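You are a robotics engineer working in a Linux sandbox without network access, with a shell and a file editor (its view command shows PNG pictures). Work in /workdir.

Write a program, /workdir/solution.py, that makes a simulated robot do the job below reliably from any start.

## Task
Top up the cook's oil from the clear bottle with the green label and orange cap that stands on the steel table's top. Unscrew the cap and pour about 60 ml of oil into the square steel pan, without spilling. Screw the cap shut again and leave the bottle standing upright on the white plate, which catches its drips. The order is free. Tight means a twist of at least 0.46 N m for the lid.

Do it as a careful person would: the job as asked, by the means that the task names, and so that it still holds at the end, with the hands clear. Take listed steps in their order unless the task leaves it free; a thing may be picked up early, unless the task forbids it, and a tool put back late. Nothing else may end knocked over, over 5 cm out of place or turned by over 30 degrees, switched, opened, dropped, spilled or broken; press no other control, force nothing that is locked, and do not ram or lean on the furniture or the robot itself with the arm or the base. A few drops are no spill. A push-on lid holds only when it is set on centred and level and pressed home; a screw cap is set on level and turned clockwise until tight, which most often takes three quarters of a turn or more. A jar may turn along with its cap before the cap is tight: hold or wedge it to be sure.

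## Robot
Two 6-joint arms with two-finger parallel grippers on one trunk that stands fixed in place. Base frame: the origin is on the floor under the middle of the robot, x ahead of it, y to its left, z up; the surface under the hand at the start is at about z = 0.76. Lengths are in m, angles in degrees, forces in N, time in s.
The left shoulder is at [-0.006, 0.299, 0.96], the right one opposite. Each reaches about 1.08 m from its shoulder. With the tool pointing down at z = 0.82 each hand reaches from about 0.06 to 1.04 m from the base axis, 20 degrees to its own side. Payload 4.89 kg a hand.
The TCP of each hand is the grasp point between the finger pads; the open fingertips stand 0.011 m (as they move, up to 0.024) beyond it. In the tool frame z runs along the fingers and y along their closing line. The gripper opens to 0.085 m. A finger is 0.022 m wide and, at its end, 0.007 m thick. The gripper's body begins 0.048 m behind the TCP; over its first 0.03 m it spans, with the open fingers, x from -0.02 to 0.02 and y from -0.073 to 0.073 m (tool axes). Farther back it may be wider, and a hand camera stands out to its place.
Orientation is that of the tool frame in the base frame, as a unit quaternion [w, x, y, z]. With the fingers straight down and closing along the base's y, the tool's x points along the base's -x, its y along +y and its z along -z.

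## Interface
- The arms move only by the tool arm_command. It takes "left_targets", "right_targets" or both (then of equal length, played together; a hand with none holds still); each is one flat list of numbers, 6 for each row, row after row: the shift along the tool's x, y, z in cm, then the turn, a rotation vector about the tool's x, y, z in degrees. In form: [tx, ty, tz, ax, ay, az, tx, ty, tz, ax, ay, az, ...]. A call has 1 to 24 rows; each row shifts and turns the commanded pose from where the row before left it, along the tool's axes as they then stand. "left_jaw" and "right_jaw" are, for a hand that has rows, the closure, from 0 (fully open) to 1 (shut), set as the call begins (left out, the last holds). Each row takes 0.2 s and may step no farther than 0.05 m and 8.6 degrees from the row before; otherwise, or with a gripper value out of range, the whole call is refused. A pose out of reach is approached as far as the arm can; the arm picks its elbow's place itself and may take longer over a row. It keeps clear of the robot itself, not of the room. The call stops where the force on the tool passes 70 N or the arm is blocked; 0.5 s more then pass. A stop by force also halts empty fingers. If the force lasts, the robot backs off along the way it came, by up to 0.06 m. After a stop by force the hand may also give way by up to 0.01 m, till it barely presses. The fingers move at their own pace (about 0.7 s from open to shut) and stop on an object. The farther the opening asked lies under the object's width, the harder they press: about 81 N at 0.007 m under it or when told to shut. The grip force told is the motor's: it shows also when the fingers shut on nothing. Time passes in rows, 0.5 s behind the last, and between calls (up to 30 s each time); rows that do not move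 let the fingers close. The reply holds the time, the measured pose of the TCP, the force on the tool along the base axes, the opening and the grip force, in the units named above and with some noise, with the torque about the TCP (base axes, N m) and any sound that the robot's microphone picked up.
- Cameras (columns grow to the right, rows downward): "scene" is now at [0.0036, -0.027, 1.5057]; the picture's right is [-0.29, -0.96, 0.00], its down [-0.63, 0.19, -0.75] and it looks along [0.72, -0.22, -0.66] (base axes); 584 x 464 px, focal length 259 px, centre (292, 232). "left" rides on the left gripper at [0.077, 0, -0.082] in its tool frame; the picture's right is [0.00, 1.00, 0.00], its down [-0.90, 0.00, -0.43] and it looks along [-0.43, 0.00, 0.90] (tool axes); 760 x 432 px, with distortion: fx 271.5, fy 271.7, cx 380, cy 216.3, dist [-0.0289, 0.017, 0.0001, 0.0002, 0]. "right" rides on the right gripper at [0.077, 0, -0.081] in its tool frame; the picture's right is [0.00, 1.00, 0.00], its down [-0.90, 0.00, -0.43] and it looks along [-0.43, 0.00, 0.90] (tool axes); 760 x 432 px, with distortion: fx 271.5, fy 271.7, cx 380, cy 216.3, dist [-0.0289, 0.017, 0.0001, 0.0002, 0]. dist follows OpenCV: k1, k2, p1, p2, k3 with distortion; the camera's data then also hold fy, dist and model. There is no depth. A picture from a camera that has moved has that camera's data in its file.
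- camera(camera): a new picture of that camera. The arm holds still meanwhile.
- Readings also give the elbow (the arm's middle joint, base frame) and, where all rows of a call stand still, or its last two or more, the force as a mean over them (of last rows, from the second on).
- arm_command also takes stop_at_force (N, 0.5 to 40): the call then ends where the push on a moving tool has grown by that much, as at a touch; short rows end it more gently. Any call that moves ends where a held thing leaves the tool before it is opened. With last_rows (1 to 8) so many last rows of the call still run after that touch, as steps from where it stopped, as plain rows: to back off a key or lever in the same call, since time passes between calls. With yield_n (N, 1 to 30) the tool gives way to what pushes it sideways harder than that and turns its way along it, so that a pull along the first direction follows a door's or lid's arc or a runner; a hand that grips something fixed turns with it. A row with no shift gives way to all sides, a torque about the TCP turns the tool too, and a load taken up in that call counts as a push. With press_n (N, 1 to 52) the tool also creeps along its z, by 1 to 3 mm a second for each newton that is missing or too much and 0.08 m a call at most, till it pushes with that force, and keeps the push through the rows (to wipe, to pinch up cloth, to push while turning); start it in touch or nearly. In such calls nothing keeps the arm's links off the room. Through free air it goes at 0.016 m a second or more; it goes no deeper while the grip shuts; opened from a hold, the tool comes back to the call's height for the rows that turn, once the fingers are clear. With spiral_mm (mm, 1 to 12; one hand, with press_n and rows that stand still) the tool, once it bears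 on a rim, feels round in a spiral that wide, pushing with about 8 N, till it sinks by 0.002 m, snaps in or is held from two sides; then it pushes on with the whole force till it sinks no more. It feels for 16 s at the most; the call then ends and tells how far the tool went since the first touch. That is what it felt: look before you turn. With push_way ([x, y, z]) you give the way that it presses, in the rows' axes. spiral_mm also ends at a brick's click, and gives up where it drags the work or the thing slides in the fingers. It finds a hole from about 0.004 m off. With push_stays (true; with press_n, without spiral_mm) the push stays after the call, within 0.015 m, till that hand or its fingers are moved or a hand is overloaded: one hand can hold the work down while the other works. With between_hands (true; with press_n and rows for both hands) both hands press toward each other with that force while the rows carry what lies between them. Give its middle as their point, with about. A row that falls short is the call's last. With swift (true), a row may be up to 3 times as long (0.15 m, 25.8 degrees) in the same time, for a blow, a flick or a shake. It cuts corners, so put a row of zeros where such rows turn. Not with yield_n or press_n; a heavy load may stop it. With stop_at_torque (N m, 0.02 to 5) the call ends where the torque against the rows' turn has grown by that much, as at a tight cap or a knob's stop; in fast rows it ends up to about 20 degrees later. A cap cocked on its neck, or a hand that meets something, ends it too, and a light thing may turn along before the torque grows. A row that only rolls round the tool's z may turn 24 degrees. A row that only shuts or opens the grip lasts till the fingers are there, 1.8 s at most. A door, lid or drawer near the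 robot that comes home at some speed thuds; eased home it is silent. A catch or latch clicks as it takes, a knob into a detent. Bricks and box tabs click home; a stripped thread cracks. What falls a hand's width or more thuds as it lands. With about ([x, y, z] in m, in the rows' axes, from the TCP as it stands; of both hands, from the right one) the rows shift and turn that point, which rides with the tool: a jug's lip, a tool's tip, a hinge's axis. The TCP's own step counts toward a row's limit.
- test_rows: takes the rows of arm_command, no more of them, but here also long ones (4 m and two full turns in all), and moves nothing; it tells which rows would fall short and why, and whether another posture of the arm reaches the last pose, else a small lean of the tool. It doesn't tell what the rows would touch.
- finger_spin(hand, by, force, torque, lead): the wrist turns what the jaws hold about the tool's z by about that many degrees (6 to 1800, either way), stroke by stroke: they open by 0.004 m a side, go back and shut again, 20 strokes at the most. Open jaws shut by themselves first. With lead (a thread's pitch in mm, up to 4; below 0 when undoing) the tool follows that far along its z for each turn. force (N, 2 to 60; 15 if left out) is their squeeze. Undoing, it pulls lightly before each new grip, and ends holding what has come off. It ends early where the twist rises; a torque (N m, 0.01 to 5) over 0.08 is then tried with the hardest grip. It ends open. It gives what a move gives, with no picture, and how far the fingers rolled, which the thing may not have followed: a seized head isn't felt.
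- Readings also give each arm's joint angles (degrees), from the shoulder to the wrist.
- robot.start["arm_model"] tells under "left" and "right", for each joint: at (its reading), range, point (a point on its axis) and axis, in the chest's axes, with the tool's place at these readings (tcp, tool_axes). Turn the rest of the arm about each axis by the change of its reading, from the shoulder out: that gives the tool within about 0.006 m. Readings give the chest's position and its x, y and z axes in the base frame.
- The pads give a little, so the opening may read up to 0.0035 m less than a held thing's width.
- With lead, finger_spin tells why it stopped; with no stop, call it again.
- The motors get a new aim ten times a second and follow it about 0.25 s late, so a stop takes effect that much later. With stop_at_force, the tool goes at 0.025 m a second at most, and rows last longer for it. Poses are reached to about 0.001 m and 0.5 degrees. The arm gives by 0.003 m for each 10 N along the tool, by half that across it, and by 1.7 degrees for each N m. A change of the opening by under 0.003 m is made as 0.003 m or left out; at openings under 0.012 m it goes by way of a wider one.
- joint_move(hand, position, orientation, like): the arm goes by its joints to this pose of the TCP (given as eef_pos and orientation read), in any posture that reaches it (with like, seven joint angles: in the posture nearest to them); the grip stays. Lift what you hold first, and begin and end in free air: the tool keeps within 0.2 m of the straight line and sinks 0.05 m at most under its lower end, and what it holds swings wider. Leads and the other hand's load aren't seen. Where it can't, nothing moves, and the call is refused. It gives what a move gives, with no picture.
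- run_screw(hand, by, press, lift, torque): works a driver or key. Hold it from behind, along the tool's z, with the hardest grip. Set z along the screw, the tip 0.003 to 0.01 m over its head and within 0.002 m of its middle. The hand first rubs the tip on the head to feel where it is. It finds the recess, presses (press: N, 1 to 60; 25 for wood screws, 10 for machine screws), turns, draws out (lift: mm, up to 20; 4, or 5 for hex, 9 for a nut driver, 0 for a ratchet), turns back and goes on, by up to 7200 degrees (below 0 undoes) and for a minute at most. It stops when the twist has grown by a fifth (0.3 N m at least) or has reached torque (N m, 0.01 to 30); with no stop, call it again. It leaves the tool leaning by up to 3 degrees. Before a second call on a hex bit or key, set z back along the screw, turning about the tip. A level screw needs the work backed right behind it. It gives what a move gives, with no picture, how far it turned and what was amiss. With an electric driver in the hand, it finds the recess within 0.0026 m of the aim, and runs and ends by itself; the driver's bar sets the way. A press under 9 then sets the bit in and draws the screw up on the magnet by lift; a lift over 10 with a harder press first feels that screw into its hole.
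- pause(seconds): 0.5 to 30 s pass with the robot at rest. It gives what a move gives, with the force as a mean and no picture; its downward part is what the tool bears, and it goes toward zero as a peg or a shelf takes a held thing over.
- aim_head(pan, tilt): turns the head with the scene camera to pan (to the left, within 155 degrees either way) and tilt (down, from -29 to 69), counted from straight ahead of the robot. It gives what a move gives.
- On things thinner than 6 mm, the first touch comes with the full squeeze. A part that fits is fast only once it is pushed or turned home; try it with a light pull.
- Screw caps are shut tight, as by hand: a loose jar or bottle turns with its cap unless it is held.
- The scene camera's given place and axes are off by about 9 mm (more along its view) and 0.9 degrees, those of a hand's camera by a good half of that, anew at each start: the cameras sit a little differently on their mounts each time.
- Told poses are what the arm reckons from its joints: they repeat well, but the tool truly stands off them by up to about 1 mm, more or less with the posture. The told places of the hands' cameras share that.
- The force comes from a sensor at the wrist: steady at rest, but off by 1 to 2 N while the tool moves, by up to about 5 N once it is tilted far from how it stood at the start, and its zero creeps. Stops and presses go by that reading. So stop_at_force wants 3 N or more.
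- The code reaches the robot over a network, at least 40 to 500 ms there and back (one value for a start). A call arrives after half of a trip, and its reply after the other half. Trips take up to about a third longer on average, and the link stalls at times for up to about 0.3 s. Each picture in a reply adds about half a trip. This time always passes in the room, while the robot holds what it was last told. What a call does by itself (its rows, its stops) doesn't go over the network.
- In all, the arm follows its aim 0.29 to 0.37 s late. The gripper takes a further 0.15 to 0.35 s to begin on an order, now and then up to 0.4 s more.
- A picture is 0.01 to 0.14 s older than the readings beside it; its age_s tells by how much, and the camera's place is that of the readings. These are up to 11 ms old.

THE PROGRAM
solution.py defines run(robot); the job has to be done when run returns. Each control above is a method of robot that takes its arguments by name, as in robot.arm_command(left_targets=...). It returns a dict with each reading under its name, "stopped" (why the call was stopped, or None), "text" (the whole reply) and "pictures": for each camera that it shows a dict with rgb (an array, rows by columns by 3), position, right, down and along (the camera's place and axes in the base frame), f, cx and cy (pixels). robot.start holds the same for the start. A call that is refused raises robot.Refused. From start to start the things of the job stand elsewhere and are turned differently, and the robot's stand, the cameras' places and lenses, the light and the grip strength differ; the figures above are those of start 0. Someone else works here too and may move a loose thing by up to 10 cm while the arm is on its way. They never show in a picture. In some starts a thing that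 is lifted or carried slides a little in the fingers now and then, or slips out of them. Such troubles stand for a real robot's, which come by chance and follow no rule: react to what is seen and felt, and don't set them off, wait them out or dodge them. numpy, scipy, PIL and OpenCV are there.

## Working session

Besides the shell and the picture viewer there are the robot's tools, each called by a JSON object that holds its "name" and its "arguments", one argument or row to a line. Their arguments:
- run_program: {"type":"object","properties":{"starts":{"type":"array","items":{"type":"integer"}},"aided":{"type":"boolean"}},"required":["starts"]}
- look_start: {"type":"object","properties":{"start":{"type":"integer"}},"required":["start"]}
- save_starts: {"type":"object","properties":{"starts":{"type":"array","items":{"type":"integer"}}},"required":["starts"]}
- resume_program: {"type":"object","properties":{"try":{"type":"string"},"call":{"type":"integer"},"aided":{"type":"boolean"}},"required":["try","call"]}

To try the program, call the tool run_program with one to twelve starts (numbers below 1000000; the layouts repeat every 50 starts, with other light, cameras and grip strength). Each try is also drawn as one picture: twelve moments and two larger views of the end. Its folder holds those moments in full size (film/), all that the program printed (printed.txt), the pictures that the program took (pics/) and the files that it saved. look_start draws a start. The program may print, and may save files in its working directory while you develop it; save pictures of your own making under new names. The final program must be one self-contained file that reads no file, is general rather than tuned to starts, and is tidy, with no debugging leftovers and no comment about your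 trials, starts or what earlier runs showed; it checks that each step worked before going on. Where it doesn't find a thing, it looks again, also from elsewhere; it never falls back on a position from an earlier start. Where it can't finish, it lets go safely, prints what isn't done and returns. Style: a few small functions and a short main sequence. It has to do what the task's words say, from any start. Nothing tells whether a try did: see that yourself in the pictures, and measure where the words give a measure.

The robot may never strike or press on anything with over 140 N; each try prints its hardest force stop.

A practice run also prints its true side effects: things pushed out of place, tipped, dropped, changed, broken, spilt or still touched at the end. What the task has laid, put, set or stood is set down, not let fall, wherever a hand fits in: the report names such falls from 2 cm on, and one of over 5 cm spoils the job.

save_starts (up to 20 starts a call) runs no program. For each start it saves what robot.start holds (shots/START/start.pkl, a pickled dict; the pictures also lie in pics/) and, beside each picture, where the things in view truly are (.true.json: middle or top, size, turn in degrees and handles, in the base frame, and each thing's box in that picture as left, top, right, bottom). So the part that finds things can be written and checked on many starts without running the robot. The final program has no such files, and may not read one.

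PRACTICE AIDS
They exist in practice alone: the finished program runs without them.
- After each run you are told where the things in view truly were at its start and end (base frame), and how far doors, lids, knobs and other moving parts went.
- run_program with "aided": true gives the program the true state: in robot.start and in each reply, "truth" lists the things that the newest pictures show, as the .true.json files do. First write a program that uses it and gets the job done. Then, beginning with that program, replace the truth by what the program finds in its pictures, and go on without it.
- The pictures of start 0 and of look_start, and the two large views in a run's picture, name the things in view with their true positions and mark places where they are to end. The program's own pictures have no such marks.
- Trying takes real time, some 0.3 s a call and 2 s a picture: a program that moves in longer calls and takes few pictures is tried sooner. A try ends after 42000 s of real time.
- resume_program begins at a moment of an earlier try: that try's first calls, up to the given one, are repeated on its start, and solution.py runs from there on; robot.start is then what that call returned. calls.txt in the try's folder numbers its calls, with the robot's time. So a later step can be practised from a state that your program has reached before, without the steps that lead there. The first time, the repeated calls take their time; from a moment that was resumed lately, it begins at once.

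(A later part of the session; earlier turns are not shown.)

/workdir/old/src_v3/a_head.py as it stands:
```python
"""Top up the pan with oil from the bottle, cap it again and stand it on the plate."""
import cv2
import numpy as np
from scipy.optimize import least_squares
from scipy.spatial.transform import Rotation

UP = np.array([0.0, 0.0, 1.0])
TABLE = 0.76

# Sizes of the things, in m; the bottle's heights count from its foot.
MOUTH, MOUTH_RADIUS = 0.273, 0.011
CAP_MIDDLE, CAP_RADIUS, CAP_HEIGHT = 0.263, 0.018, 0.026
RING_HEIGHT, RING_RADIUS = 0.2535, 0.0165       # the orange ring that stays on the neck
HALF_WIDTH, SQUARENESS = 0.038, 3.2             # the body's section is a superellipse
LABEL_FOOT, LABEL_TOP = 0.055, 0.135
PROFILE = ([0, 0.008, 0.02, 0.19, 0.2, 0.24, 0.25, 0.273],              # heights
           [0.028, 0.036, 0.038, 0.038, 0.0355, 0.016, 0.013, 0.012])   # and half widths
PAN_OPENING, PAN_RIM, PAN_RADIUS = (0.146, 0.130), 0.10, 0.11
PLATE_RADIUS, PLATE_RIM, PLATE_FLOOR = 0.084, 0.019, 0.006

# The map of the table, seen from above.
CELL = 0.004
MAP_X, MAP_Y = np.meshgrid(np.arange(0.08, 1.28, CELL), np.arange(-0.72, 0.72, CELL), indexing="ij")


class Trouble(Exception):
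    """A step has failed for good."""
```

View /workdir/v/m.png

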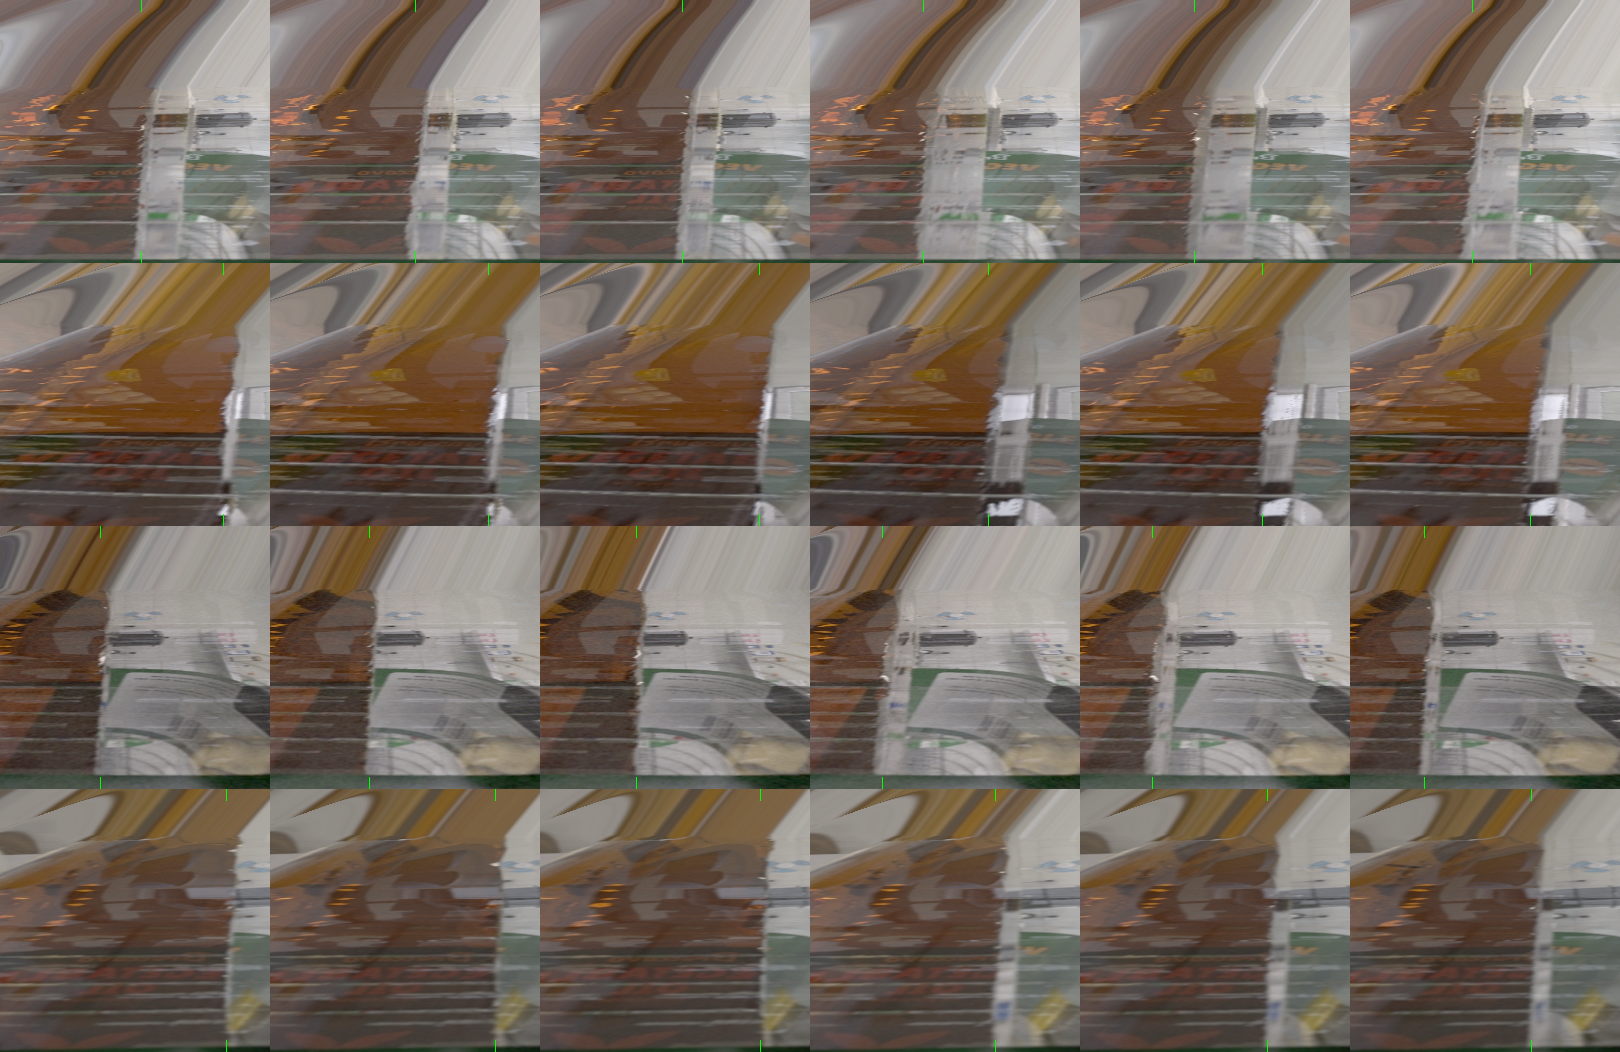

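```bash
cd /workdir; cat build.sh; cat keep.sh; wc -l src/*; cat src/a_head.py src/b_see.py
```

```text
#!/bin/bash
cd /workdir; cat src/[a-f]_*.py > final.py
if [ "$1" = final ]; then cp final.py solution.py; else cat final.py src/z_dev.py $2 > solution.py; fi
python3 -m py_compile solution.py
#!/bin/bash
# keep.sh NNN: copy logs and shots of a run
cd /workdir; n=$((10#$1)); mkdir -p data/r$n
for d in runs/$1_start*; do s=${d##*start}; cp $d/shots.pkl data/r$n/$s.pkl; cp $d/log.txt data/r$n/$s.txt; done
   54 src/a_head.py
  300 src/b_see.py
  153 src/c_arm.py
  278 src/d_job.py
  123 src/e_pour.py
   41 src/f_main.py
   69 src/z_dev.py
 1018 total
"""Top up the pan with oil from the bottle, cap it again and stand it on the plate."""
import contextlib
import itertools

import cv2
import numpy as np
from scipy.optimize import least_squares
from scipy.spatial.transform import Rotation

UP = np.array([0.0, 0.0, 1.0])
TABLE = 0.76
DOSE = 60.0     # ml

# Sizes of the things, in m; the bottle's heights count from its foot.
MOUTH, MOUTH_RADIUS = 0.273, 0.011
CAP_TOP, CAP_MIDDLE, CAP_RADIUS, CAP_HEIGHT = 0.276, 0.263, 0.018, 0.026
RING_HEIGHT, RING_RADIUS = 0.2535, 0.0165       # the orange ring that stays on the neck
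HALF_WIDTH, SQUARENESS = 0.038, 3.2             # the body's section is a superellipse
LABEL_FOOT = 0.055
PAN_OPENING, PAN_RIM, PAN_RADIUS = (0.146, 0.130), 0.10, 0.11
PLATE_RADIUS, PLATE_RIM, PLATE_FLOOR = 0.084, 0.019, 0.006

# Heights at which the fingers meet the cap and the body, and that of the hand that pours.
CAP_HOLD, BODY_HOLD, POUR_HEIGHT = 0.268, 0.125, 0.19

# A finger pad's outline in the tool's frame: each edge's ends, its lighter side and how many points it gets.
PAD_EDGES = (((0.008, 0, 0.011), (-0.007, 0, 0.011), (0, -1, 0), 12),
             ((-0.011, 0, 0.007), (-0.011, 0, -0.025), (0, -1, 0), 12),
             ((0.011, 0.0013, 0.008), (0.011, 0.0013, -0.025), (0, 1, 0), 12),
             ((-0.011, 0.0005, -0.0265), (-0.011, 0.003, -0.0265), (0, 0, -1), 3))

# The map of the table, seen from above.
CELL = 0.004
MAP_X, MAP_Y = np.meshgrid(np.arange(0.08, 1.28, CELL), np.arange(-0.72, 0.72, CELL), indexing="ij")


class Trouble(Exception):
    """A step has failed."""


class Slipped(Trouble):
    """A held thing has left the fingers."""


def about_up(degrees):
    return Rotation.from_euler("z", degrees, degrees=True).as_matrix()


def at(place, height):
    return np.array([place[0], place[1], TABLE + height])


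def apart(one, other):
    return np.linalg.norm(one - other, axis=-1)


# ---------------------------------------------------------------- seeing

class View:
    """A picture with its camera."""

    def __init__(self, picture):
        self.rgb = np.ascontiguousarray(picture["rgb"])
        self.position = np.array(picture["position"], float)
        self.axes = np.array([picture["right"], picture["down"], picture["along"]], float)
        self.focal = np.array([picture["f"], picture.get("fy", picture["f"])])
        self.centre = np.array([picture["cx"], picture["cy"]]) - 0.5
        self.radial = np.array(picture.get("dist", (0, 0)))[:2]
        self.on_hand = "dist" in picture

    def stretch(self, flat):
        r2 = np.minimum(np.sum(flat ** 2, axis=-1, keepdims=True), 4.0)
        return 1 + self.radial[0] * r2 + self.radial[1] * r2 ** 2

    def project(self, points):
        local = (points - self.position) @ self.axes.T
        flat = local[..., :2] / np.maximum(local[..., 2:], 1e-4)
        return self.centre + self.focal * flat * self.stretch(flat)

    def rays(self, pixels):
        bent = flat = (np.asarray(pixels, float) - self.centre) / self.focal
        for _ in range(4):
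            flat = bent / self.stretch(flat)
        rays = np.concatenate([flat, np.ones_like(flat[..., :1])], axis=-1) @ self.axes
        return rays / np.linalg.norm(rays, axis=-1, keepdims=True)

    def sample(self, image, points):
        pixels = self.project(points).astype(np.float32)
        return cv2.remap(image, pixels, None, cv2.INTER_LINEAR, borderMode=cv2.BORDER_REPLICATE)

    def from_above(self, height):
        """The picture laid onto the map at that height over the table, and where it reaches."""
        points = np.dstack([MAP_X, MAP_Y, np.full_like(MAP_X, TABLE + height)])
        pixels = self.project(points)
        seen = np.all((pixels > 1) & (pixels < np.array(self.rgb.shape[1::-1]) - 2), axis=-1)
        if self.on_hand:    # its own fingers hide the lower middle
            across, down = np.moveaxis(pixels - self.centre, -1, 0)
            seen &= down < 32 + 0.45 * np.maximum(np.abs(across) - 150, 0)
        return self.sample(self.rgb.astype(np.float32), points), seen


def fit_edges(view, image, points, ways, freedoms, reach):
    """The shift that lays the points onto edges where the image rises along the ways, and its score up to 1."""
    shift, step = np.zeros(3), reach / 12
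    for count in (12, 5, 4):
        grid = np.array(list(itertools.product(range(-count, count + 1), repeat=freedoms)))
        shifts = shift + step * grid @ np.eye(3)[:freedoms]
        smooth = cv2.GaussianBlur(image, (0, 0), 0.5 + 1000 * step)
        high, low = (view.sample(smooth, points + shifts[:, None] + side * (0.0004 + step / 2) * ways)
                     for side in (1, -1))
        score = np.tanh(high - low).mean(axis=1)
        shift, step = shifts[score.argmax()], step / 3.2
    return shift, score.max()


def fit_pads(views, tip, axes, opening):
    """How far the finger pads show off their true place in the last of these hand views, and the fit's score."""
    gray = 2 * np.mean([np.log(view.rgb.mean(axis=2, dtype=np.float32) + 10) for view in views], axis=0)
    points = np.vstack([np.linspace(one, other, count) for one, other, _, count in PAD_EDGES]) + [0, opening / 2, 0]
    ways = np.vstack([count * [way] for _, _, way, count in PAD_EDGES])
    points, ways = (np.vstack([part, part * [1, -1, 1]]) @ axes.T for part in (points, ways))
    return fit_edges(views[-1], gray, tip + points, ways, 3, 0.02)


def fit_cap(view, place):
    """The cap's exact place, from the outline of its top and its sides."""
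    red, green, blue = cv2.split(view.rgb.astype(np.float32))
    orange = 8 * np.minimum(red - green, 1.5 * (green - blue)) / (red + 40)
    for reach in (0.012, 0.004):
        away = place - view.position[:2]
        spread = np.pi - np.arccos(min(CAP_RADIUS / np.linalg.norm(away), 1))
        angles = np.arctan2(*away[::-1]) + np.linspace(-spread, spread, 21)
        out = np.column_stack([np.cos(angles), np.sin(angles), 0 * angles])
        rim = out if view.position[2] > TABLE + CAP_TOP else -out
        sides, depths = np.repeat(out[[0, -1]], 8, axis=0), np.tile(np.linspace(0.003, 0.016, 8), 2)
        points = at(place, CAP_TOP) + np.vstack([CAP_RADIUS * rim, CAP_RADIUS * sides - depths[:, None] * UP])
        place = place + fit_edges(view, orange, points, -np.vstack([(rim + UP) / 2 ** 0.5, sides]), 2, reach)[0][:2]
    return place


def cap_middle(view, blob):
    """Where a cap that fills that blob would be, by its size and its known height; or None."""
    rays = view.rays(np.argwhere(blob)[:, ::-1])
    angles = (rays @ view.axes[2]) ** 3 / view.focal.prod()
    ray = angles @ rays / np.linalg.norm(angles @ rays)
    area = np.pi * CAP_RADIUS ** 2 * abs(ray[2]) + 2 * CAP_RADIUS * CAP_HEIGHT * np.hypot(*ray[:2])
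    by_size = np.sqrt(area / angles.sum())
    size_error = by_size * (0.025 + 0.5 / np.sqrt(len(rays)))
    miss = TABLE + CAP_MIDDLE - view.position[2] - by_size * ray[2]
    spread = (size_error * ray[2]) ** 2 + (0.004 + 0.008 * by_size) ** 2
    if miss ** 2 > 9 * spread:
        return None
    return view.position + ray * (by_size + miss * ray[2] * size_error ** 2 / spread)


def find_caps(view):
    """Places of the orange blobs that have the cap's outline, the likeliest first."""
    hue, saturation, value = cv2.split(cv2.cvtColor(cv2.GaussianBlur(view.rgb, (0, 0), 0.7), cv2.COLOR_RGB2HSV))
    orange = (hue >= 9) & (hue <= 22) & (saturation > 150) & (value > 95)
    glare = (hue >= 7) & (hue <= 22) & (saturation > 55) & (value > 190)
    circle = CAP_RADIUS * rounded_box((2, 2), 1, 0, 24)[0]
    rims = np.vstack([np.column_stack([circle, np.full(24, z)]) for z in (-CAP_HEIGHT / 2, CAP_HEIGHT / 2)])
    found = []
    for mask in (orange, orange & (hue <= 18), orange | glare):
        count, labels, stats, _ = cv2.connectedComponentsWithStats(
            cv2.morphologyEx(mask.astype(np.uint8), cv2.MORPH_OPEN, np.ones((3, 3))))
        for blob in (labels == k for k in range(1, count) if 30 < stats[k, cv2.CC_STAT_AREA] < 15000):
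            middle = cap_middle(view, blob) if orange[blob].mean() > 0.1 else None
            if middle is not None:
                outline = cv2.convexHull(np.round(view.project(middle + rims) * 16).astype(np.int32))
                ideal = cv2.fillConvexPoly(np.zeros_like(hue), outline, 1, shift=4) > 0
                found.append(((ideal & blob).sum() / (ideal | blob).sum(), middle[:2]))
    return [place for overlap, place in sorted(found, key=lambda f: -f[0]) if overlap > 0.66]


def cap_near(view, place):
    """The exact place of the cap that shows near that place, or None."""
    return next((fit_cap(view, cap) for cap in find_caps(view) if apart(cap, place) < 0.15), None)


def find_ring(view, near):
    """The place of the orange ring on the open neck, or None."""
    x, y = np.meshgrid(*2 * [np.arange(-160, 161) * 0.0003], indexing="ij")
    points = np.dstack([near[0] + x, near[1] + y, np.full_like(x, TABLE + RING_HEIGHT)])
    red, green, blue = cv2.split(view.sample(view.rgb.astype(np.float32), points))
    orange = np.clip(np.minimum(red - green, 2 * (green - blue)) / 50, 0, 1)
    off = np.hypot(x, y)[80:-80, 80:-80] - RING_RADIUS
    wanted = (np.abs(off) < 0.0015) / np.sum(np.abs(off) < 0.0015)
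    unwanted = (np.abs(off - 0.004) < 0.0015) / np.sum(np.abs(off - 0.004) < 0.0015)
    score = cv2.matchTemplate(orange, (wanted - unwanted).astype(np.float32), cv2.TM_CCORR)
    best = np.unravel_index(score.argmax(), score.shape)
    return points[80 + best[0], 80 + best[1], :2] if score.max() > 0.2 else None


def has_label(view, top):
    """Whether the green label shows under that place."""
    hue, saturation, value = cv2.split(cv2.cvtColor(view.rgb, cv2.COLOR_RGB2HSV))
    green = ((hue > 40) & (hue < 95) & (saturation > 70) & (value > 25)).astype(np.float32)
    x, y, z = np.meshgrid(*2 * [np.linspace(-0.035, 0.035, 15)], TABLE + np.linspace(0.04, 0.11, 15))
    return view.sample(green, np.stack([x + top[0], y + top[1], z], axis=-1).reshape(15, -1, 3)).mean() > 0.03


def find_bottle(views):
    """The place at which most views show the cap over the label, or None."""
    caps = [(cap, view) for view in views for cap in find_caps(view)]
    groups = [{view: other for other, view in caps[::-1] if apart(other, cap) < 0.035}
              for cap, seen_in in caps if has_label(seen_in, cap)]
    best = max(groups, key=len, default={})
    return np.median(list(best.values()), axis=0) if len(best) >= 2 else None


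def rounded_box(size, corner, turn, count=120):
    """Points and outward normals round a rectangle with round corners."""
    angles = np.linspace(0, 2 * np.pi, count, endpoint=False)
    circle = np.column_stack([np.cos(angles), np.sin(angles)])
    core = np.array(size) / 2 - corner
    nearest = np.clip(circle * np.linalg.norm(np.array(size) / 2), -core, core)
    normals = circle * np.linalg.norm(np.array(size) / 2) - nearest
    normals /= np.linalg.norm(normals, axis=1, keepdims=True)
    spin = about_up(turn)[:2, :2].T
    return (nearest + corner * normals) @ spin, normals @ spin


def kernel(points, weights):
    """A filter that takes the weighted mean of the map at these offsets."""
    half = int(np.abs(points).max() / CELL) + 4
    image = np.zeros((2 * half + 1, 2 * half + 1), np.float32)
    np.add.at(image, tuple(np.round(points / CELL).astype(int).T + half), weights / len(points))
    return cv2.GaussianBlur(image, (0, 0), 0.8)


def mean_over(image, inner, outer):
    """The mean of the map over a ring round each cell."""
    reach = np.arange(-int(outer / CELL), int(outer / CELL) + 1) * CELL
    distance = np.hypot(reach, reach[:, None])
    ring = ((distance >= inner) & (distance <= outer)).astype(np.float32)
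    return cv2.filter2D(image.astype(np.float32), -1, ring / ring.sum(), borderType=cv2.BORDER_CONSTANT)


def slopes(image, blur=0.6):
    """Relative change of one channel per cell along x and y, as complex numbers."""
    level = cv2.GaussianBlur(np.log(image + 20), (0, 0), blur)
    return np.gradient(level, axis=0) + 1j * np.gradient(level, axis=1)


def match(field, points, wanted):
    """How well a field of directions agrees with the wanted ones round each cell, up to 1."""
    return sum(cv2.filter2D(part(field).astype(np.float32), -1, kernel(points, part(wanted)))
               for part in (np.real, np.imag))


def pan_score(view):
    """A bright square rim round a dark, olive inside."""
    image, seen = view.from_above(PAN_RIM)
    red, green, blue = cv2.split(cv2.GaussianBlur(image, (0, 0), 1) + 5)
    olive = (blue < 0.92 * green) & (red > 0.85 * green) & (red < 1.4 * green) & (green < 135)
    slope = slopes(image[..., 2])
    field = slope / np.hypot(np.abs(slope), 0.06)
    rims = [rounded_box(PAN_OPENING, 0.022, turn) for turn in range(0, 180, 6)]
    score = np.max([match(field, points, normals @ [1, 1j]) for points, normals in rims], axis=0)
    return score * np.minimum(mean_over(olive, 0, 0.055) / 0.5, 1), mean_over(seen, 0, 0.095) > 0.93


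def plate_score(view):
    """A round edge, lighter or darker than the table, with a plain white rim inside it."""
    image, seen = view.from_above(PLATE_RIM)
    white = (image.min(axis=2) > 0.75 * image.max(axis=2)) & (image.min(axis=2) > 110)
    slope = slopes(image.mean(axis=2))
    points, normals = rounded_box(2 * [2 * PLATE_RADIUS], PLATE_RADIUS, 0)
    score = match(slope ** 2 / (np.abs(slope) ** 2 + 0.015 ** 2), points, (normals @ [1, 1j]) ** 2)
    return score * mean_over(white, 0.045, 0.075) ** 2, mean_over(seen, 0, 0.09) > 0.93


def clearance_map(views, bottle):
    """For each cell, how far it is from anything but bare steel; the bottle doesn't count."""
    busy, count = np.zeros_like(MAP_X), np.zeros_like(MAP_X)
    for view in views:
        image, seen = view.from_above(0.0)
        red, green, blue = (slopes(channel, 1.2) for channel in cv2.split(image))
        smooth = cv2.GaussianBlur(image, (0, 0), 1.5)
        edge = (np.abs(green) > 0.035) | (np.abs(red - blue) > 0.02)
        coloured = (smooth.min(axis=2) < 0.68 * smooth.max(axis=2)) | (smooth.max(axis=2) < 55)
        busy += seen * cv2.dilate((edge | coloured).astype(np.uint8), np.ones((3, 3)))
        count += seen
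    free = (busy < 0.6 * count) | (np.hypot(MAP_X - bottle[0], MAP_Y - bottle[1]) < 0.06)
    free = cv2.morphologyEx(free.astype(np.uint8), cv2.MORPH_CLOSE, np.ones((5, 5)))
    return cv2.distanceTransform(free, cv2.DIST_L2, 5) * CELL


def find(scorer, views, near=None, least=0.3):
    """The place that the views together rate best, or None."""
    total, count = np.zeros_like(MAP_X), np.zeros_like(MAP_X)
    for score, seen in map(scorer, views):
        total += seen * (cv2.dilate(score, np.ones((5, 5))) if len(views) > 1 else score)
        count += seen
    score = total / np.maximum(count, min(len(views), 2))
    if near is not None:
        score[np.hypot(MAP_X - near[0], MAP_Y - near[1]) > 0.15] = 0
    best = np.unravel_index(cv2.GaussianBlur(score, (0, 0), 1.0).argmax(), score.shape)
    return np.array([MAP_X[best], MAP_Y[best]]) if score[best] > least else None


def bottle_turn(view, place):
    """The turn of the bottle's flat sides about the vertical, from the label's lower edge; or None."""
    toward = (view.position[:2] - place) / np.linalg.norm(view.position[:2] - place)
    across, along = np.meshgrid(np.arange(-0.033, 0.0331, 0.001), np.arange(0.08, -0.02, -0.0002), indexing="ij")
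    flat = place + along[..., None] * toward + across[..., None] * [-toward[1], toward[0]]
    points = np.dstack([flat, np.full_like(along, TABLE + LABEL_FOOT)])
    red, green, blue = cv2.split(view.sample(view.rgb.astype(np.float32), points))
    greenness = cv2.blur((green - np.maximum(red, 0.75 * blue)) / (green + red + 20), (3, 1))
    hit = greenness > max(0.4 * np.median(greenness.max(axis=1)), 0.03)
    edge = flat[np.arange(len(flat)), hit.argmax(axis=1)][hit.any(axis=1)]
    if len(edge) < 35:
        return None
    hull = cv2.convexHull(1000 * np.vstack([edge, edge - 0.1 * toward]).astype(np.float32))
    edge = edge[[cv2.pointPolygonTest(hull, (1000 * point).tolist(), True) < 1.2 for point in edge]]

    def misses(guess):
        local = (edge - guess[:2]) @ about_up(guess[2])[:2, :2]
        return np.r_[np.linalg.norm(local, SQUARENESS, axis=1) - HALF_WIDTH, 0.15 * (guess[:2] - place)]

    fits = [least_squares(misses, [*place, turn], loss="cauchy", f_scale=0.001, x_scale=[0.001, 0.001, 2])
            for turn in range(0, 90, 15)]
    best = min(fits, key=lambda fit: fit.cost)
    return best.x[2] if len(edge) > 20 and np.median(np.abs(best.fun)) < 0.001 else None


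def oil_level(view, tip, axes):
    """How high the oil stands over the hand in the lying bottle, from its edge on the near wall; or None."""
    height, across = np.meshgrid(np.arange(0.142, 0.2, 0.001), np.arange(-0.026, 0.026, 0.0001), indexing="ij")
    half = np.interp(height, (0.19, 0.2), (HALF_WIDTH, 0.0355))
    depth = (half ** SQUARENESS - np.abs(across) ** SQUARENESS) ** (1 / SQUARENESS)
    wall = np.dstack([height - BODY_HOLD, across, -depth]) @ axes.T
    red, green, blue = cv2.split(view.sample(view.rgb.astype(np.float32), tip + wall))
    amber = np.clip((red - green) / (red + green + 10), 0, 1) + np.clip((red - blue) / (red + blue + 10), 0, 1) / 2
    levels, edges = np.arange(-0.02, 0.03, 0.00005), []
    for slope in np.linspace(-0.03, 0.03, 9):
        above = wall[..., 2] + slope * (height - height.mean())
        count, total = (np.convolve(np.histogram(above, levels, weights=weights)[0], np.ones(20), "same")
                        for weights in (None, amber))
        mean = np.where(count > 400, total / np.maximum(count, 1), np.nan)
        step = np.nan_to_num(mean[:-20] - mean[20:])
        edges.append((step.max(), levels[step.argmax() + 10]))
    contrast, level = max(edges)
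    return level if contrast > 0.05 else None


def oil_volume(view, tip, axes):
    """The ml in the lying bottle, taken as a cylinder; or None."""
    level, radius, stations = oil_level(view, tip, axes), 0.0425, np.linspace(-0.13, 0.12, 50)
    if level is None:
        return None
    depth = np.clip((level - stations * axes[2, 0]) / radius, -1, 1)
    return 1e6 * np.ptp(stations) * radius ** 2 * np.mean(np.arccos(-depth) + depth * np.sqrt(1 - depth ** 2))
```

```bash
cd /workdir; cat src/c_arm.py src/d_job.py
```

```text
# ---------------------------------------------------------------- moving

def tool(azimuth, pitch=90.0, camera_up=False):
    """Tool axes for fingers that point that way and that far down, closing horizontally."""
    return Rotation.from_euler("ZYZ", [azimuth, 90 + pitch, 180 * camera_up], degrees=True).as_matrix()


class Rig:
    """The robot with its newest readings."""

    def __init__(self, robot):
        self.robot, self.now = robot, robot.start
        self.left, self.right = self.arms = Arm(self, "left"), Arm(self, "right")

    def call(self, control, **arguments):
        self.now = getattr(self.robot, control)(**arguments)
        return self.now

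    def look(self, camera):
        return View(self.robot.camera(camera=camera)["pictures"][camera])


class Arm:
    """One arm: its kinematics, its camera and its moves."""

    FLIPPED = np.array([0, 40, 0, 100, 50, -85, 0.0])   # joint angles with the wrist over a level hand

    def __init__(self, rig, name):
        self.rig, self.name, self.side = rig, name, 1 if name == "left" else -1
        model, chest = rig.now["arm_model"][name], np.array(rig.now["chest position"])
        self.home, self.limits = np.array(model["at"]), np.array(model["range"])
        self.points, self.axes = np.array(model["point"]) + chest, np.array(model["axis"])
        self.tip, self.tip_axes = np.array(model["tcp"]) + chest, np.array(model["tool_axes"]).T
        self.base = self.points[0, :2]
        view, (tip, axes) = View(rig.now["pictures"][name]), self.pose()
        self.eye, self.eye_axes = (view.position - tip) @ axes, view.axes @ axes

    def read(self, what):
        return np.array(self.rig.now[f"{self.name}_{what}"])

    def pose(self):
        return self.read("eef_pos"), Rotation.from_quat(np.roll(self.read("orientation"), -1)).as_matrix()

    def holds(self):
        return self.read("gripper_width") > 0.025 and self.read("grip_force") > 10

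    def look(self):
        view, (tip, axes) = self.rig.look(self.name), self.pose()
        view.position, view.axes = tip + axes @ self.eye, self.eye_axes @ axes.T
        return view

    def calibrate(self):
        """Correct the camera's place on the hand by the outline of the open fingers."""
        views = []
        for x, pitch in ((0.5, 90), (0.55, 110), (0.4, 70), (0.35, 100), (0.6, 100), (0.45, 115)):
            self.go(at((x, 0.25 * self.side), 0.5), tool(0, pitch))
            views.append(self.look())
            if len(views) >= 3:
                shift, score = fit_pads(views, *self.pose(), self.read("gripper_width"))
                if score > 0.6:
                    break
        self.eye = self.eye - shift @ self.pose()[1]

    def bearing(self, place):
        return np.degrees(np.arctan2(*(place[:2] - self.base)[::-1]))

    def solve(self, position, axes, joints):
        """Joint angles near the given ones for that pose, with room to spare; or None."""
        for _ in range(40):
            turns = Rotation.from_rotvec(self.axes * np.radians(joints - self.home)[:, None]).as_matrix()
            spin, shift, points, ways = np.eye(3), np.zeros(3), [], []
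            for point, axis, turn in zip(self.points, self.axes, turns):
                points.append(spin @ point + shift)
                ways.append(spin @ axis)
                spin, shift = spin @ turn, shift + spin @ (point - turn @ point)
            tip = spin @ self.tip + shift
            error = np.r_[position - tip, Rotation.from_matrix(axes @ (spin @ self.tip_axes).T).as_rotvec()]
            if np.abs(error).max() < 0.001:
                return joints if 14 < joints[3] < 150 and 20 < abs(joints[5]) < 160 else None
            jacobian = np.hstack([np.cross(ways, tip - points), ways]).T
            step = jacobian.T @ np.linalg.solve(jacobian @ jacobian.T + 1e-4 * np.eye(6), error)
            joints = np.clip(joints + np.degrees(step) * min(1, 0.4 / np.abs(step).max()), *self.limits.T)
        return None

    def reaches(self, positions, axes, flipped=False):
        return all(self.solve(p, axes, self.FLIPPED if flipped else self.home) is not None for p in positions)

    def play(self, rows, **options):
        """Play rows of shifts and turns; tell why they stopped short, if they did."""
        held = self.holds()
        reply = self.rig.call("arm_command", **{f"{self.name}_targets": np.ravel(rows).tolist()}, **options)
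        if held and not self.holds():
            raise Slipped(f"the {self.name} hand has lost its hold")
        return reply["stopped"]

    def follow(self, poses, step=0.04, turn=8.0, **options):
        """Go through the poses in straight lines; tell why it stopped short, if it did."""
        rows, (here, facing) = [], self.pose()
        for position, axes in poses:
            swing = Rotation.from_matrix(facing.T @ axes).as_rotvec()
            count = int(max(apart(position, here) / step, np.degrees(np.linalg.norm(swing)) / turn)) + 1
            for k in range(count):
                now = facing @ Rotation.from_rotvec(swing * k / count).as_matrix()
                rows.append(np.r_[now.T @ (position - here) * 100, np.degrees(swing)] / count)
            here, facing = position, axes
        for part in np.array_split(rows, (len(rows) + 23) // 24):
            if stopped := self.play(part, **options):
                return stopped
        return "it fell short" if apart(self.pose()[0], here) > 0.008 else None

    def travel(self, poses, **options):
        """Go through the poses, and insist on arriving."""
        if stopped := self.follow(poses, **options):
            raise Trouble(f"the {self.name} arm stopped: {stopped}")

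    def go(self, position, axes=None, **options):
        self.travel([(position, self.pose()[1] if axes is None else axes)], **options)

    def shift(self, by, **options):
        self.go(self.pose()[0] + by, **options)

    def feel(self, position, step=0.003, force=4):
        """Creep toward that place; tell whether something was touched on the way."""
        return bool(self.follow([(position, self.pose()[1])], step=step, stop_at_force=force))

    def swing(self, position, axes, flipped):
        """Go by the joints, into the one or the other posture of the wrist."""
        like = self.FLIPPED if flipped else self.home
        joints = self.solve(position, axes, like)
        self.rig.call("joint_move", hand=self.name, position=position.tolist(),
                      orientation=np.roll(Rotation.from_matrix(axes).as_quat(), 1).tolist(),
                      like=(like if joints is None else joints).tolist())

    def jaw(self, closure):
        """Set the fingers and return their opening."""
        self.rig.call("arm_command", **{f"{self.name}_targets": [0.0] * 18, f"{self.name}_jaw": closure})
        return self.read("gripper_width")

    def release(self, back=0.08):
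        self.jaw(0.0)
        self.shift(-back * self.pose()[1][:, 2], step=0.02)

    def park(self):
        """Up and out of the other arm's way, fingers down."""
        (here, axes), place = self.pose(), at((0.45, 0.3 * self.side), 0.5)
        if here[2] < TABLE + 0.4:
            self.follow([(at(here[:2] + 0.04 * (self.base - here[:2]), 0.42), axes)])
        if self.read("joint angles")[5] < 0:
            self.swing(place, tool(0), flipped=False)
        elif apart(here, place) > 0.01:
            self.go(place, tool(0))


# ---------------------------------------------------------------- finding and planning

class Scene:
    """Where the things are and where the table is free."""

    def __init__(self, rig):
        self.rig = rig
        self.survey([View(picture) for picture in rig.robot.start["pictures"].values()])

    def survey(self, views):
        """Add views from more and more places till all three things are found."""
        for x, y, pitch in ((0.42, 0.2, 75), (0.5, 0.2, 58), (0.3, 0.3, 90), (0.65, 0.35, 70)):
            for arm in self.rig.arms:
                arm.go(at((x, y * arm.side), 0.51), tool(0, pitch))
                views.append(arm.look())
            if len(views) > 5:
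                self.bottle, self.pan, self.plate = find_bottle(views), find(pan_score, views), find(plate_score, views)
                if not any(thing is None for thing in (self.bottle, self.pan, self.plate)):
                    self.clearance = clearance_map(views, self.bottle)
                    return
        raise Trouble("the bottle, the pan and the plate were not all found")

    def survey_anew(self):
        for arm in self.rig.arms:
            arm.park()
        self.survey([self.rig.look("scene"), self.rig.left.look(), self.rig.right.look()])

    def room(self, places):
        """The free radius round these places."""
        rows, columns = np.moveaxis(np.round((places - [MAP_X[0, 0], MAP_Y[0, 0]]) / CELL).astype(int), -1, 0)
        return self.clearance[np.clip(rows, 0, MAP_X.shape[0] - 1), np.clip(columns, 0, MAP_X.shape[1] - 1)]

    def gap(self, places):
        """How far these places keep from the pan and the plate."""
        return np.minimum(apart(places, self.plate) - PLATE_RADIUS, apart(places, self.pan) - PAN_RADIUS - 0.03)

    def floor(self, place):
        return PLATE_FLOOR if apart(place, self.plate) < 0.06 else 0.0

    def route(self, arm, start, goal):
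        """A corner on the best way for the bottle, and how high to carry it."""
        corners = np.dstack([MAP_X, MAP_Y])[::5, ::5].reshape(-1, 1, 2)
        corners = corners[apart(corners[:, 0], arm.base) < max(apart(start, arm.base), apart(goal, arm.base), 0.7)]
        share = np.linspace(0, 1, 25)[:, None]
        ways = np.concatenate([start + share * (corners - start), corners + share * (goal - corners)], axis=1)
        steps = np.linalg.norm(np.gradient(ways, axis=1), axis=2)
        from_pan = apart(ways, self.pan) - PAN_RADIUS
        room = np.where(apart(ways, self.plate) < 0.12, 0.06, self.room(ways))
        cost = steps * (1 + 100 * np.maximum(0.08 - room, 0) + 1000 * np.maximum(0.075 - from_pan, 0))
        best = cost.sum(axis=1).argmin()
        lift = 0.13 if from_pan[best].min() < 0.06 else 0.08 if room[best].min() < 0.05 else 0.04
        return corners[best, 0], lift


def watch(arm, scorer, place, least=0.3):
    """Bring the hand's camera to where it sees the thing at that place well; return where the thing is now."""
    for back, height, swing, pitch in ((0.17, 0.42, 0, 70), (0.2, 0.5, 30, 62), (0.2, 0.5, -30, 62)):
        axes = tool(arm.bearing(place) + swing, pitch)
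        arm.follow([(at(place - back * axes[:2, 2] / np.linalg.norm(axes[:2, 2]), height), axes)])
        if (found := find(scorer, [arm.look()], place, least)) is not None:
            return found
    raise Trouble("the pan or the plate was not found again")


def choose_work_spot(scene, holder, capper):
    """A free place between pan and plate that both hands reach, and the holder's heading there."""
    places = np.dstack([MAP_X, MAP_Y])[::4, ::4].reshape(-1, 2)
    from_middle = apart(places, (scene.pan + scene.plate) / 2)
    room = np.minimum(scene.room(places), scene.gap(places))
    fit = (room > 0.06) & (from_middle < 0.35) & (apart(places, capper.base) < 0.78)
    cost = from_middle - 4 * np.minimum(room, 0.11)
    for spot in places[fit][np.argsort(cost[fit])]:
        if not capper.reaches([at(spot, CAP_HOLD + 0.12)], tool(capper.bearing(spot))):
            continue
        for heading in -holder.side * np.array([45, 60, 30, 75]):
            axes = tool(heading, 0, True)
            back = at(spot, BODY_HOLD) - 0.14 * axes[:, 2]
            if holder.reaches([at(spot, BODY_HOLD), back, back + 0.3 * UP], axes, flipped=True):
                return spot, heading
    raise Trouble("there is no free place that both hands reach")


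# ---------------------------------------------------------------- carrying the bottle by its cap

def cap_grasp(arm, place, pitch):
    axes = tool(arm.bearing(place), pitch)
    return at(place, CAP_HOLD) - 0.008 * axes[2, 2] ** 2 * axes[:, 2], axes


def choose_carrier(rig, start, goal):
    """The arm that reaches the cap at both places with the steepest hand, and that pitch."""
    arms = sorted(rig.arms, key=lambda arm: max(apart(start, arm.base), apart(goal, arm.base)))
    for pitch, arm in itertools.product((90, 70, 55, 40, 30, 20), arms):
        grasps = [cap_grasp(arm, place, pitch) for place in (start, goal)]
        if all(arm.reaches([tip, tip + 0.08 * UP, tip - 0.1 * axes[:, 2]], axes) for tip, axes in grasps):
            return arm, pitch
    raise Trouble("the bottle is out of reach")


def sight_cap(arm, scene, pitch):
    """Come near the cap, looking at it on the way; tell whether it is seen, and where it was expected."""
    for back, over in ((0.1 + 0.08 * np.cos(np.radians(pitch)), 0.08 * (pitch < 60)), (0.075, 0.0)):
        tip, axes = cap_grasp(arm, scene.bottle, pitch)
        arm.go(tip - back * axes[:, 2] + over * UP, axes)
        seen = cap_near(arm.look(), scene.bottle)
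        if seen is None:
            return None
        moved, scene.bottle = apart(seen, scene.bottle), seen
        if moved > 0.02:
            return False
    return True


def grip_cap(arm, scene, pitch):
    """Close the hand on the cap; tell whether that worked."""
    sighted = sight_cap(arm, scene, pitch)
    if sighted:
        tip, axes = cap_grasp(arm, scene.bottle, pitch)
        arm.go(tip - 0.05 * axes[:, 2], axes, step=0.02)
        if not arm.feel(tip, step=0.005, force=5) and 0.031 < arm.jaw(1.0) < 0.041:
            return True
        arm.release()
    elif sighted is None:
        arm.shift(-0.05 * arm.pose()[1][:, 2])
        scene.survey_anew()
    return False


def take_by_cap(rig, scene, goal):
    """Close a hand on the cap; return that arm and its pitch."""
    for _ in range(6):
        arm, pitch = choose_carrier(rig, scene.bottle, goal)
        (rig.left if arm is rig.right else rig.right).park()
        if grip_cap(arm, scene, pitch):
            return arm, pitch
    raise Trouble("the cap could not be grasped")


def set_down(arm, height):
    """Lower the bottle till it is borne; tell whether that was with the hand at the expected height."""
    x, y, last = arm.pose()[0]
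    while arm.feel(np.array([x, y, height - 0.015])):
        now = arm.pose()[0][2]
        if now < height + 0.003 or now > last - 0.002:
            return abs(now - height) < 0.003
        last = now
    raise Trouble("nothing bears the bottle")


def carry(rig, scene, goal):
    """Stand the bottle at the goal, or back where it was if the ground there feels wrong; tell which."""
    arm, pitch = take_by_cap(rig, scene, goal)
    corner, lift = scene.route(arm, scene.bottle, goal)
    way = [(tip + lift * UP, axes) for tip, axes in (cap_grasp(arm, p, pitch) for p in (scene.bottle, corner, goal))]
    height, arrived = arm.pose()[0][2], False
    with contextlib.suppress(Slipped):
        arm.go(*way[0], step=0.015)
        arm.travel(way[1:], step=0.02, turn=4)
        arrived = set_down(arm, height + scene.floor(goal) - scene.floor(scene.bottle))
        if not arrived:
            arm.go(*way[-1], step=0.015)
            arm.travel(way[-2::-1], step=0.02, turn=4)
            set_down(arm, height)
    arm.release()
    return arrived


def bring_to_work(rig, scene, holder, capper):
    """Stand the bottle on a free place that both hands reach; return the holder's heading there."""
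    for _ in range(5):
        spot, heading = choose_work_spot(scene, holder, capper)
        arrived = carry(rig, scene, spot)
        scene.survey_anew()
        if arrived and apart(scene.bottle, spot) < 0.04 and scene.gap(spot) > 0.04:
            return heading
    raise Trouble("the bottle could not be brought to a free place")


def stand_on_plate(rig, scene, arm):
    """Carry the bottle to the plate's middle, till that arm's camera shows it there."""
    for _ in range(5):
        goal = scene.plate = watch(arm, plate_score, scene.plate)
        if carry(rig, scene, goal):
            for each in rig.arms:
                each.park()
            scene.plate = watch(arm, plate_score, goal, least=0.2)
            cap = cap_near(arm.look(), goal)
            if apart(scene.plate, goal) < 0.02 and cap is not None and apart(cap, goal) < 0.03:
                return
        scene.survey_anew()
    raise Trouble("the bottle does not stand on the plate")


# ---------------------------------------------------------------- holding the bottle, and its cap

def square_up(scene, holder, capper, heading):
    """The capper turns the bottle till its flat sides lie along the holder's heading."""
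    tip, axes = capper.pose()[0], tool(heading, 0, True)
    for back in (0.14, 0.14, 0.12, 0.16, 0.14, 0.13):
        holder.go(at(scene.bottle, BODY_HOLD) - back * axes[:, 2], axes)
        turn = bottle_turn(holder.look(), scene.bottle)
        off = 15 if turn is None else (heading - turn + 45) % 90 - 45
        if abs(off) < 2.5:
            return
        capper.go(tip, about_up(off) @ capper.pose()[1], turn=4)
    raise Trouble("the bottle's flat sides were not found")


def grip_body(holder):
    """Close on the thin bottle by steps, only as hard as it needs."""
    for closure in (0.12, 0.16, 0.2, 0.24, 0.28):
        holder.jaw(closure)
        if holder.read("grip_force") > 24:
            return
    raise Trouble("the bottle's body could not be grasped")


def hold_bottle(scene, holder, capper, heading):
    """End with the capper on the cap and the holder on the body."""
    axes = tool(heading, 0, True)
    back = at(scene.bottle, BODY_HOLD) - 0.14 * axes[:, 2]
    capper.park()
    holder.park()
    holder.swing(back + 0.3 * UP, axes, flipped=True)
    holder.go(back, step=0.025)
    if not any(grip_cap(capper, scene, 90) for _ in range(3)):
        raise Trouble("the cap could not be grasped")
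    square_up(scene, holder, capper, heading)
    holder.go(at(scene.bottle, BODY_HOLD) - 0.07 * axes[:, 2], axes, step=0.02)
    holder.go(at(scene.bottle, BODY_HOLD), axes, step=0.005, stop_at_force=8)
    grip_body(holder)


def sight_ring(capper, tip, axes):
    """Where the neck's ring shows from a little over and beside the cap's seat."""
    for over, aside in ((0.05, 0.025), (0.07, 0.045), (0.04, 0.01), (0.06, 0.07)):
        capper.go(tip + over * UP - aside * axes[:, 0], axes, step=0.02)
        if (ring := find_ring(capper.look(), tip[:2])) is not None:
            return ring
    raise Trouble("the bottle's neck was not seen")


def unscrew(capper):
    """Take the cap off; return the hand's pose at which it came off, and where the neck shows from there."""
    for _ in range(3):
        reply = capper.rig.call("finger_spin", hand=capper.name, by=-720, force=40, torque=1.5, lead=-3)
        if "come off" in (reply["stopped"] or "") and capper.holds():
            tip, axes = capper.pose()
            capper.shift(0.05 * UP, step=0.01)
            return tip, axes, sight_ring(capper, tip, axes)
    raise Trouble("the cap did not come off")


def tighten(capper):
    """Turn the seated cap; tell whether it ran down its thread and then got tight."""
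    rolled = 0
    for _ in range(2):
        reply = capper.rig.call("finger_spin", hand=capper.name, by=900, force=30, torque=0.7, lead=3)
        rolled += reply["fingers rolled"]
        if reply["stopped"]:
            return "torque asked" in reply["stopped"] and rolled > 180
    return False


def screw_on(capper, seat):
    for _ in range(3):
        tip, axes, ring = seat
        capper.go(tip + 0.07 * UP, axes)
        tip = tip + np.r_[sight_ring(capper, tip, axes) - ring, 0]
        capper.travel([(tip + 0.04 * UP, axes), (tip + 0.02 * UP, axes)], step=0.02)
        if not capper.feel(tip - 0.02 * UP, step=0.002):
            continue
        if tighten(capper):
            return capper.release(0.07)
        seat = unscrew(capper)
    raise Trouble("the cap did not get tight")
```

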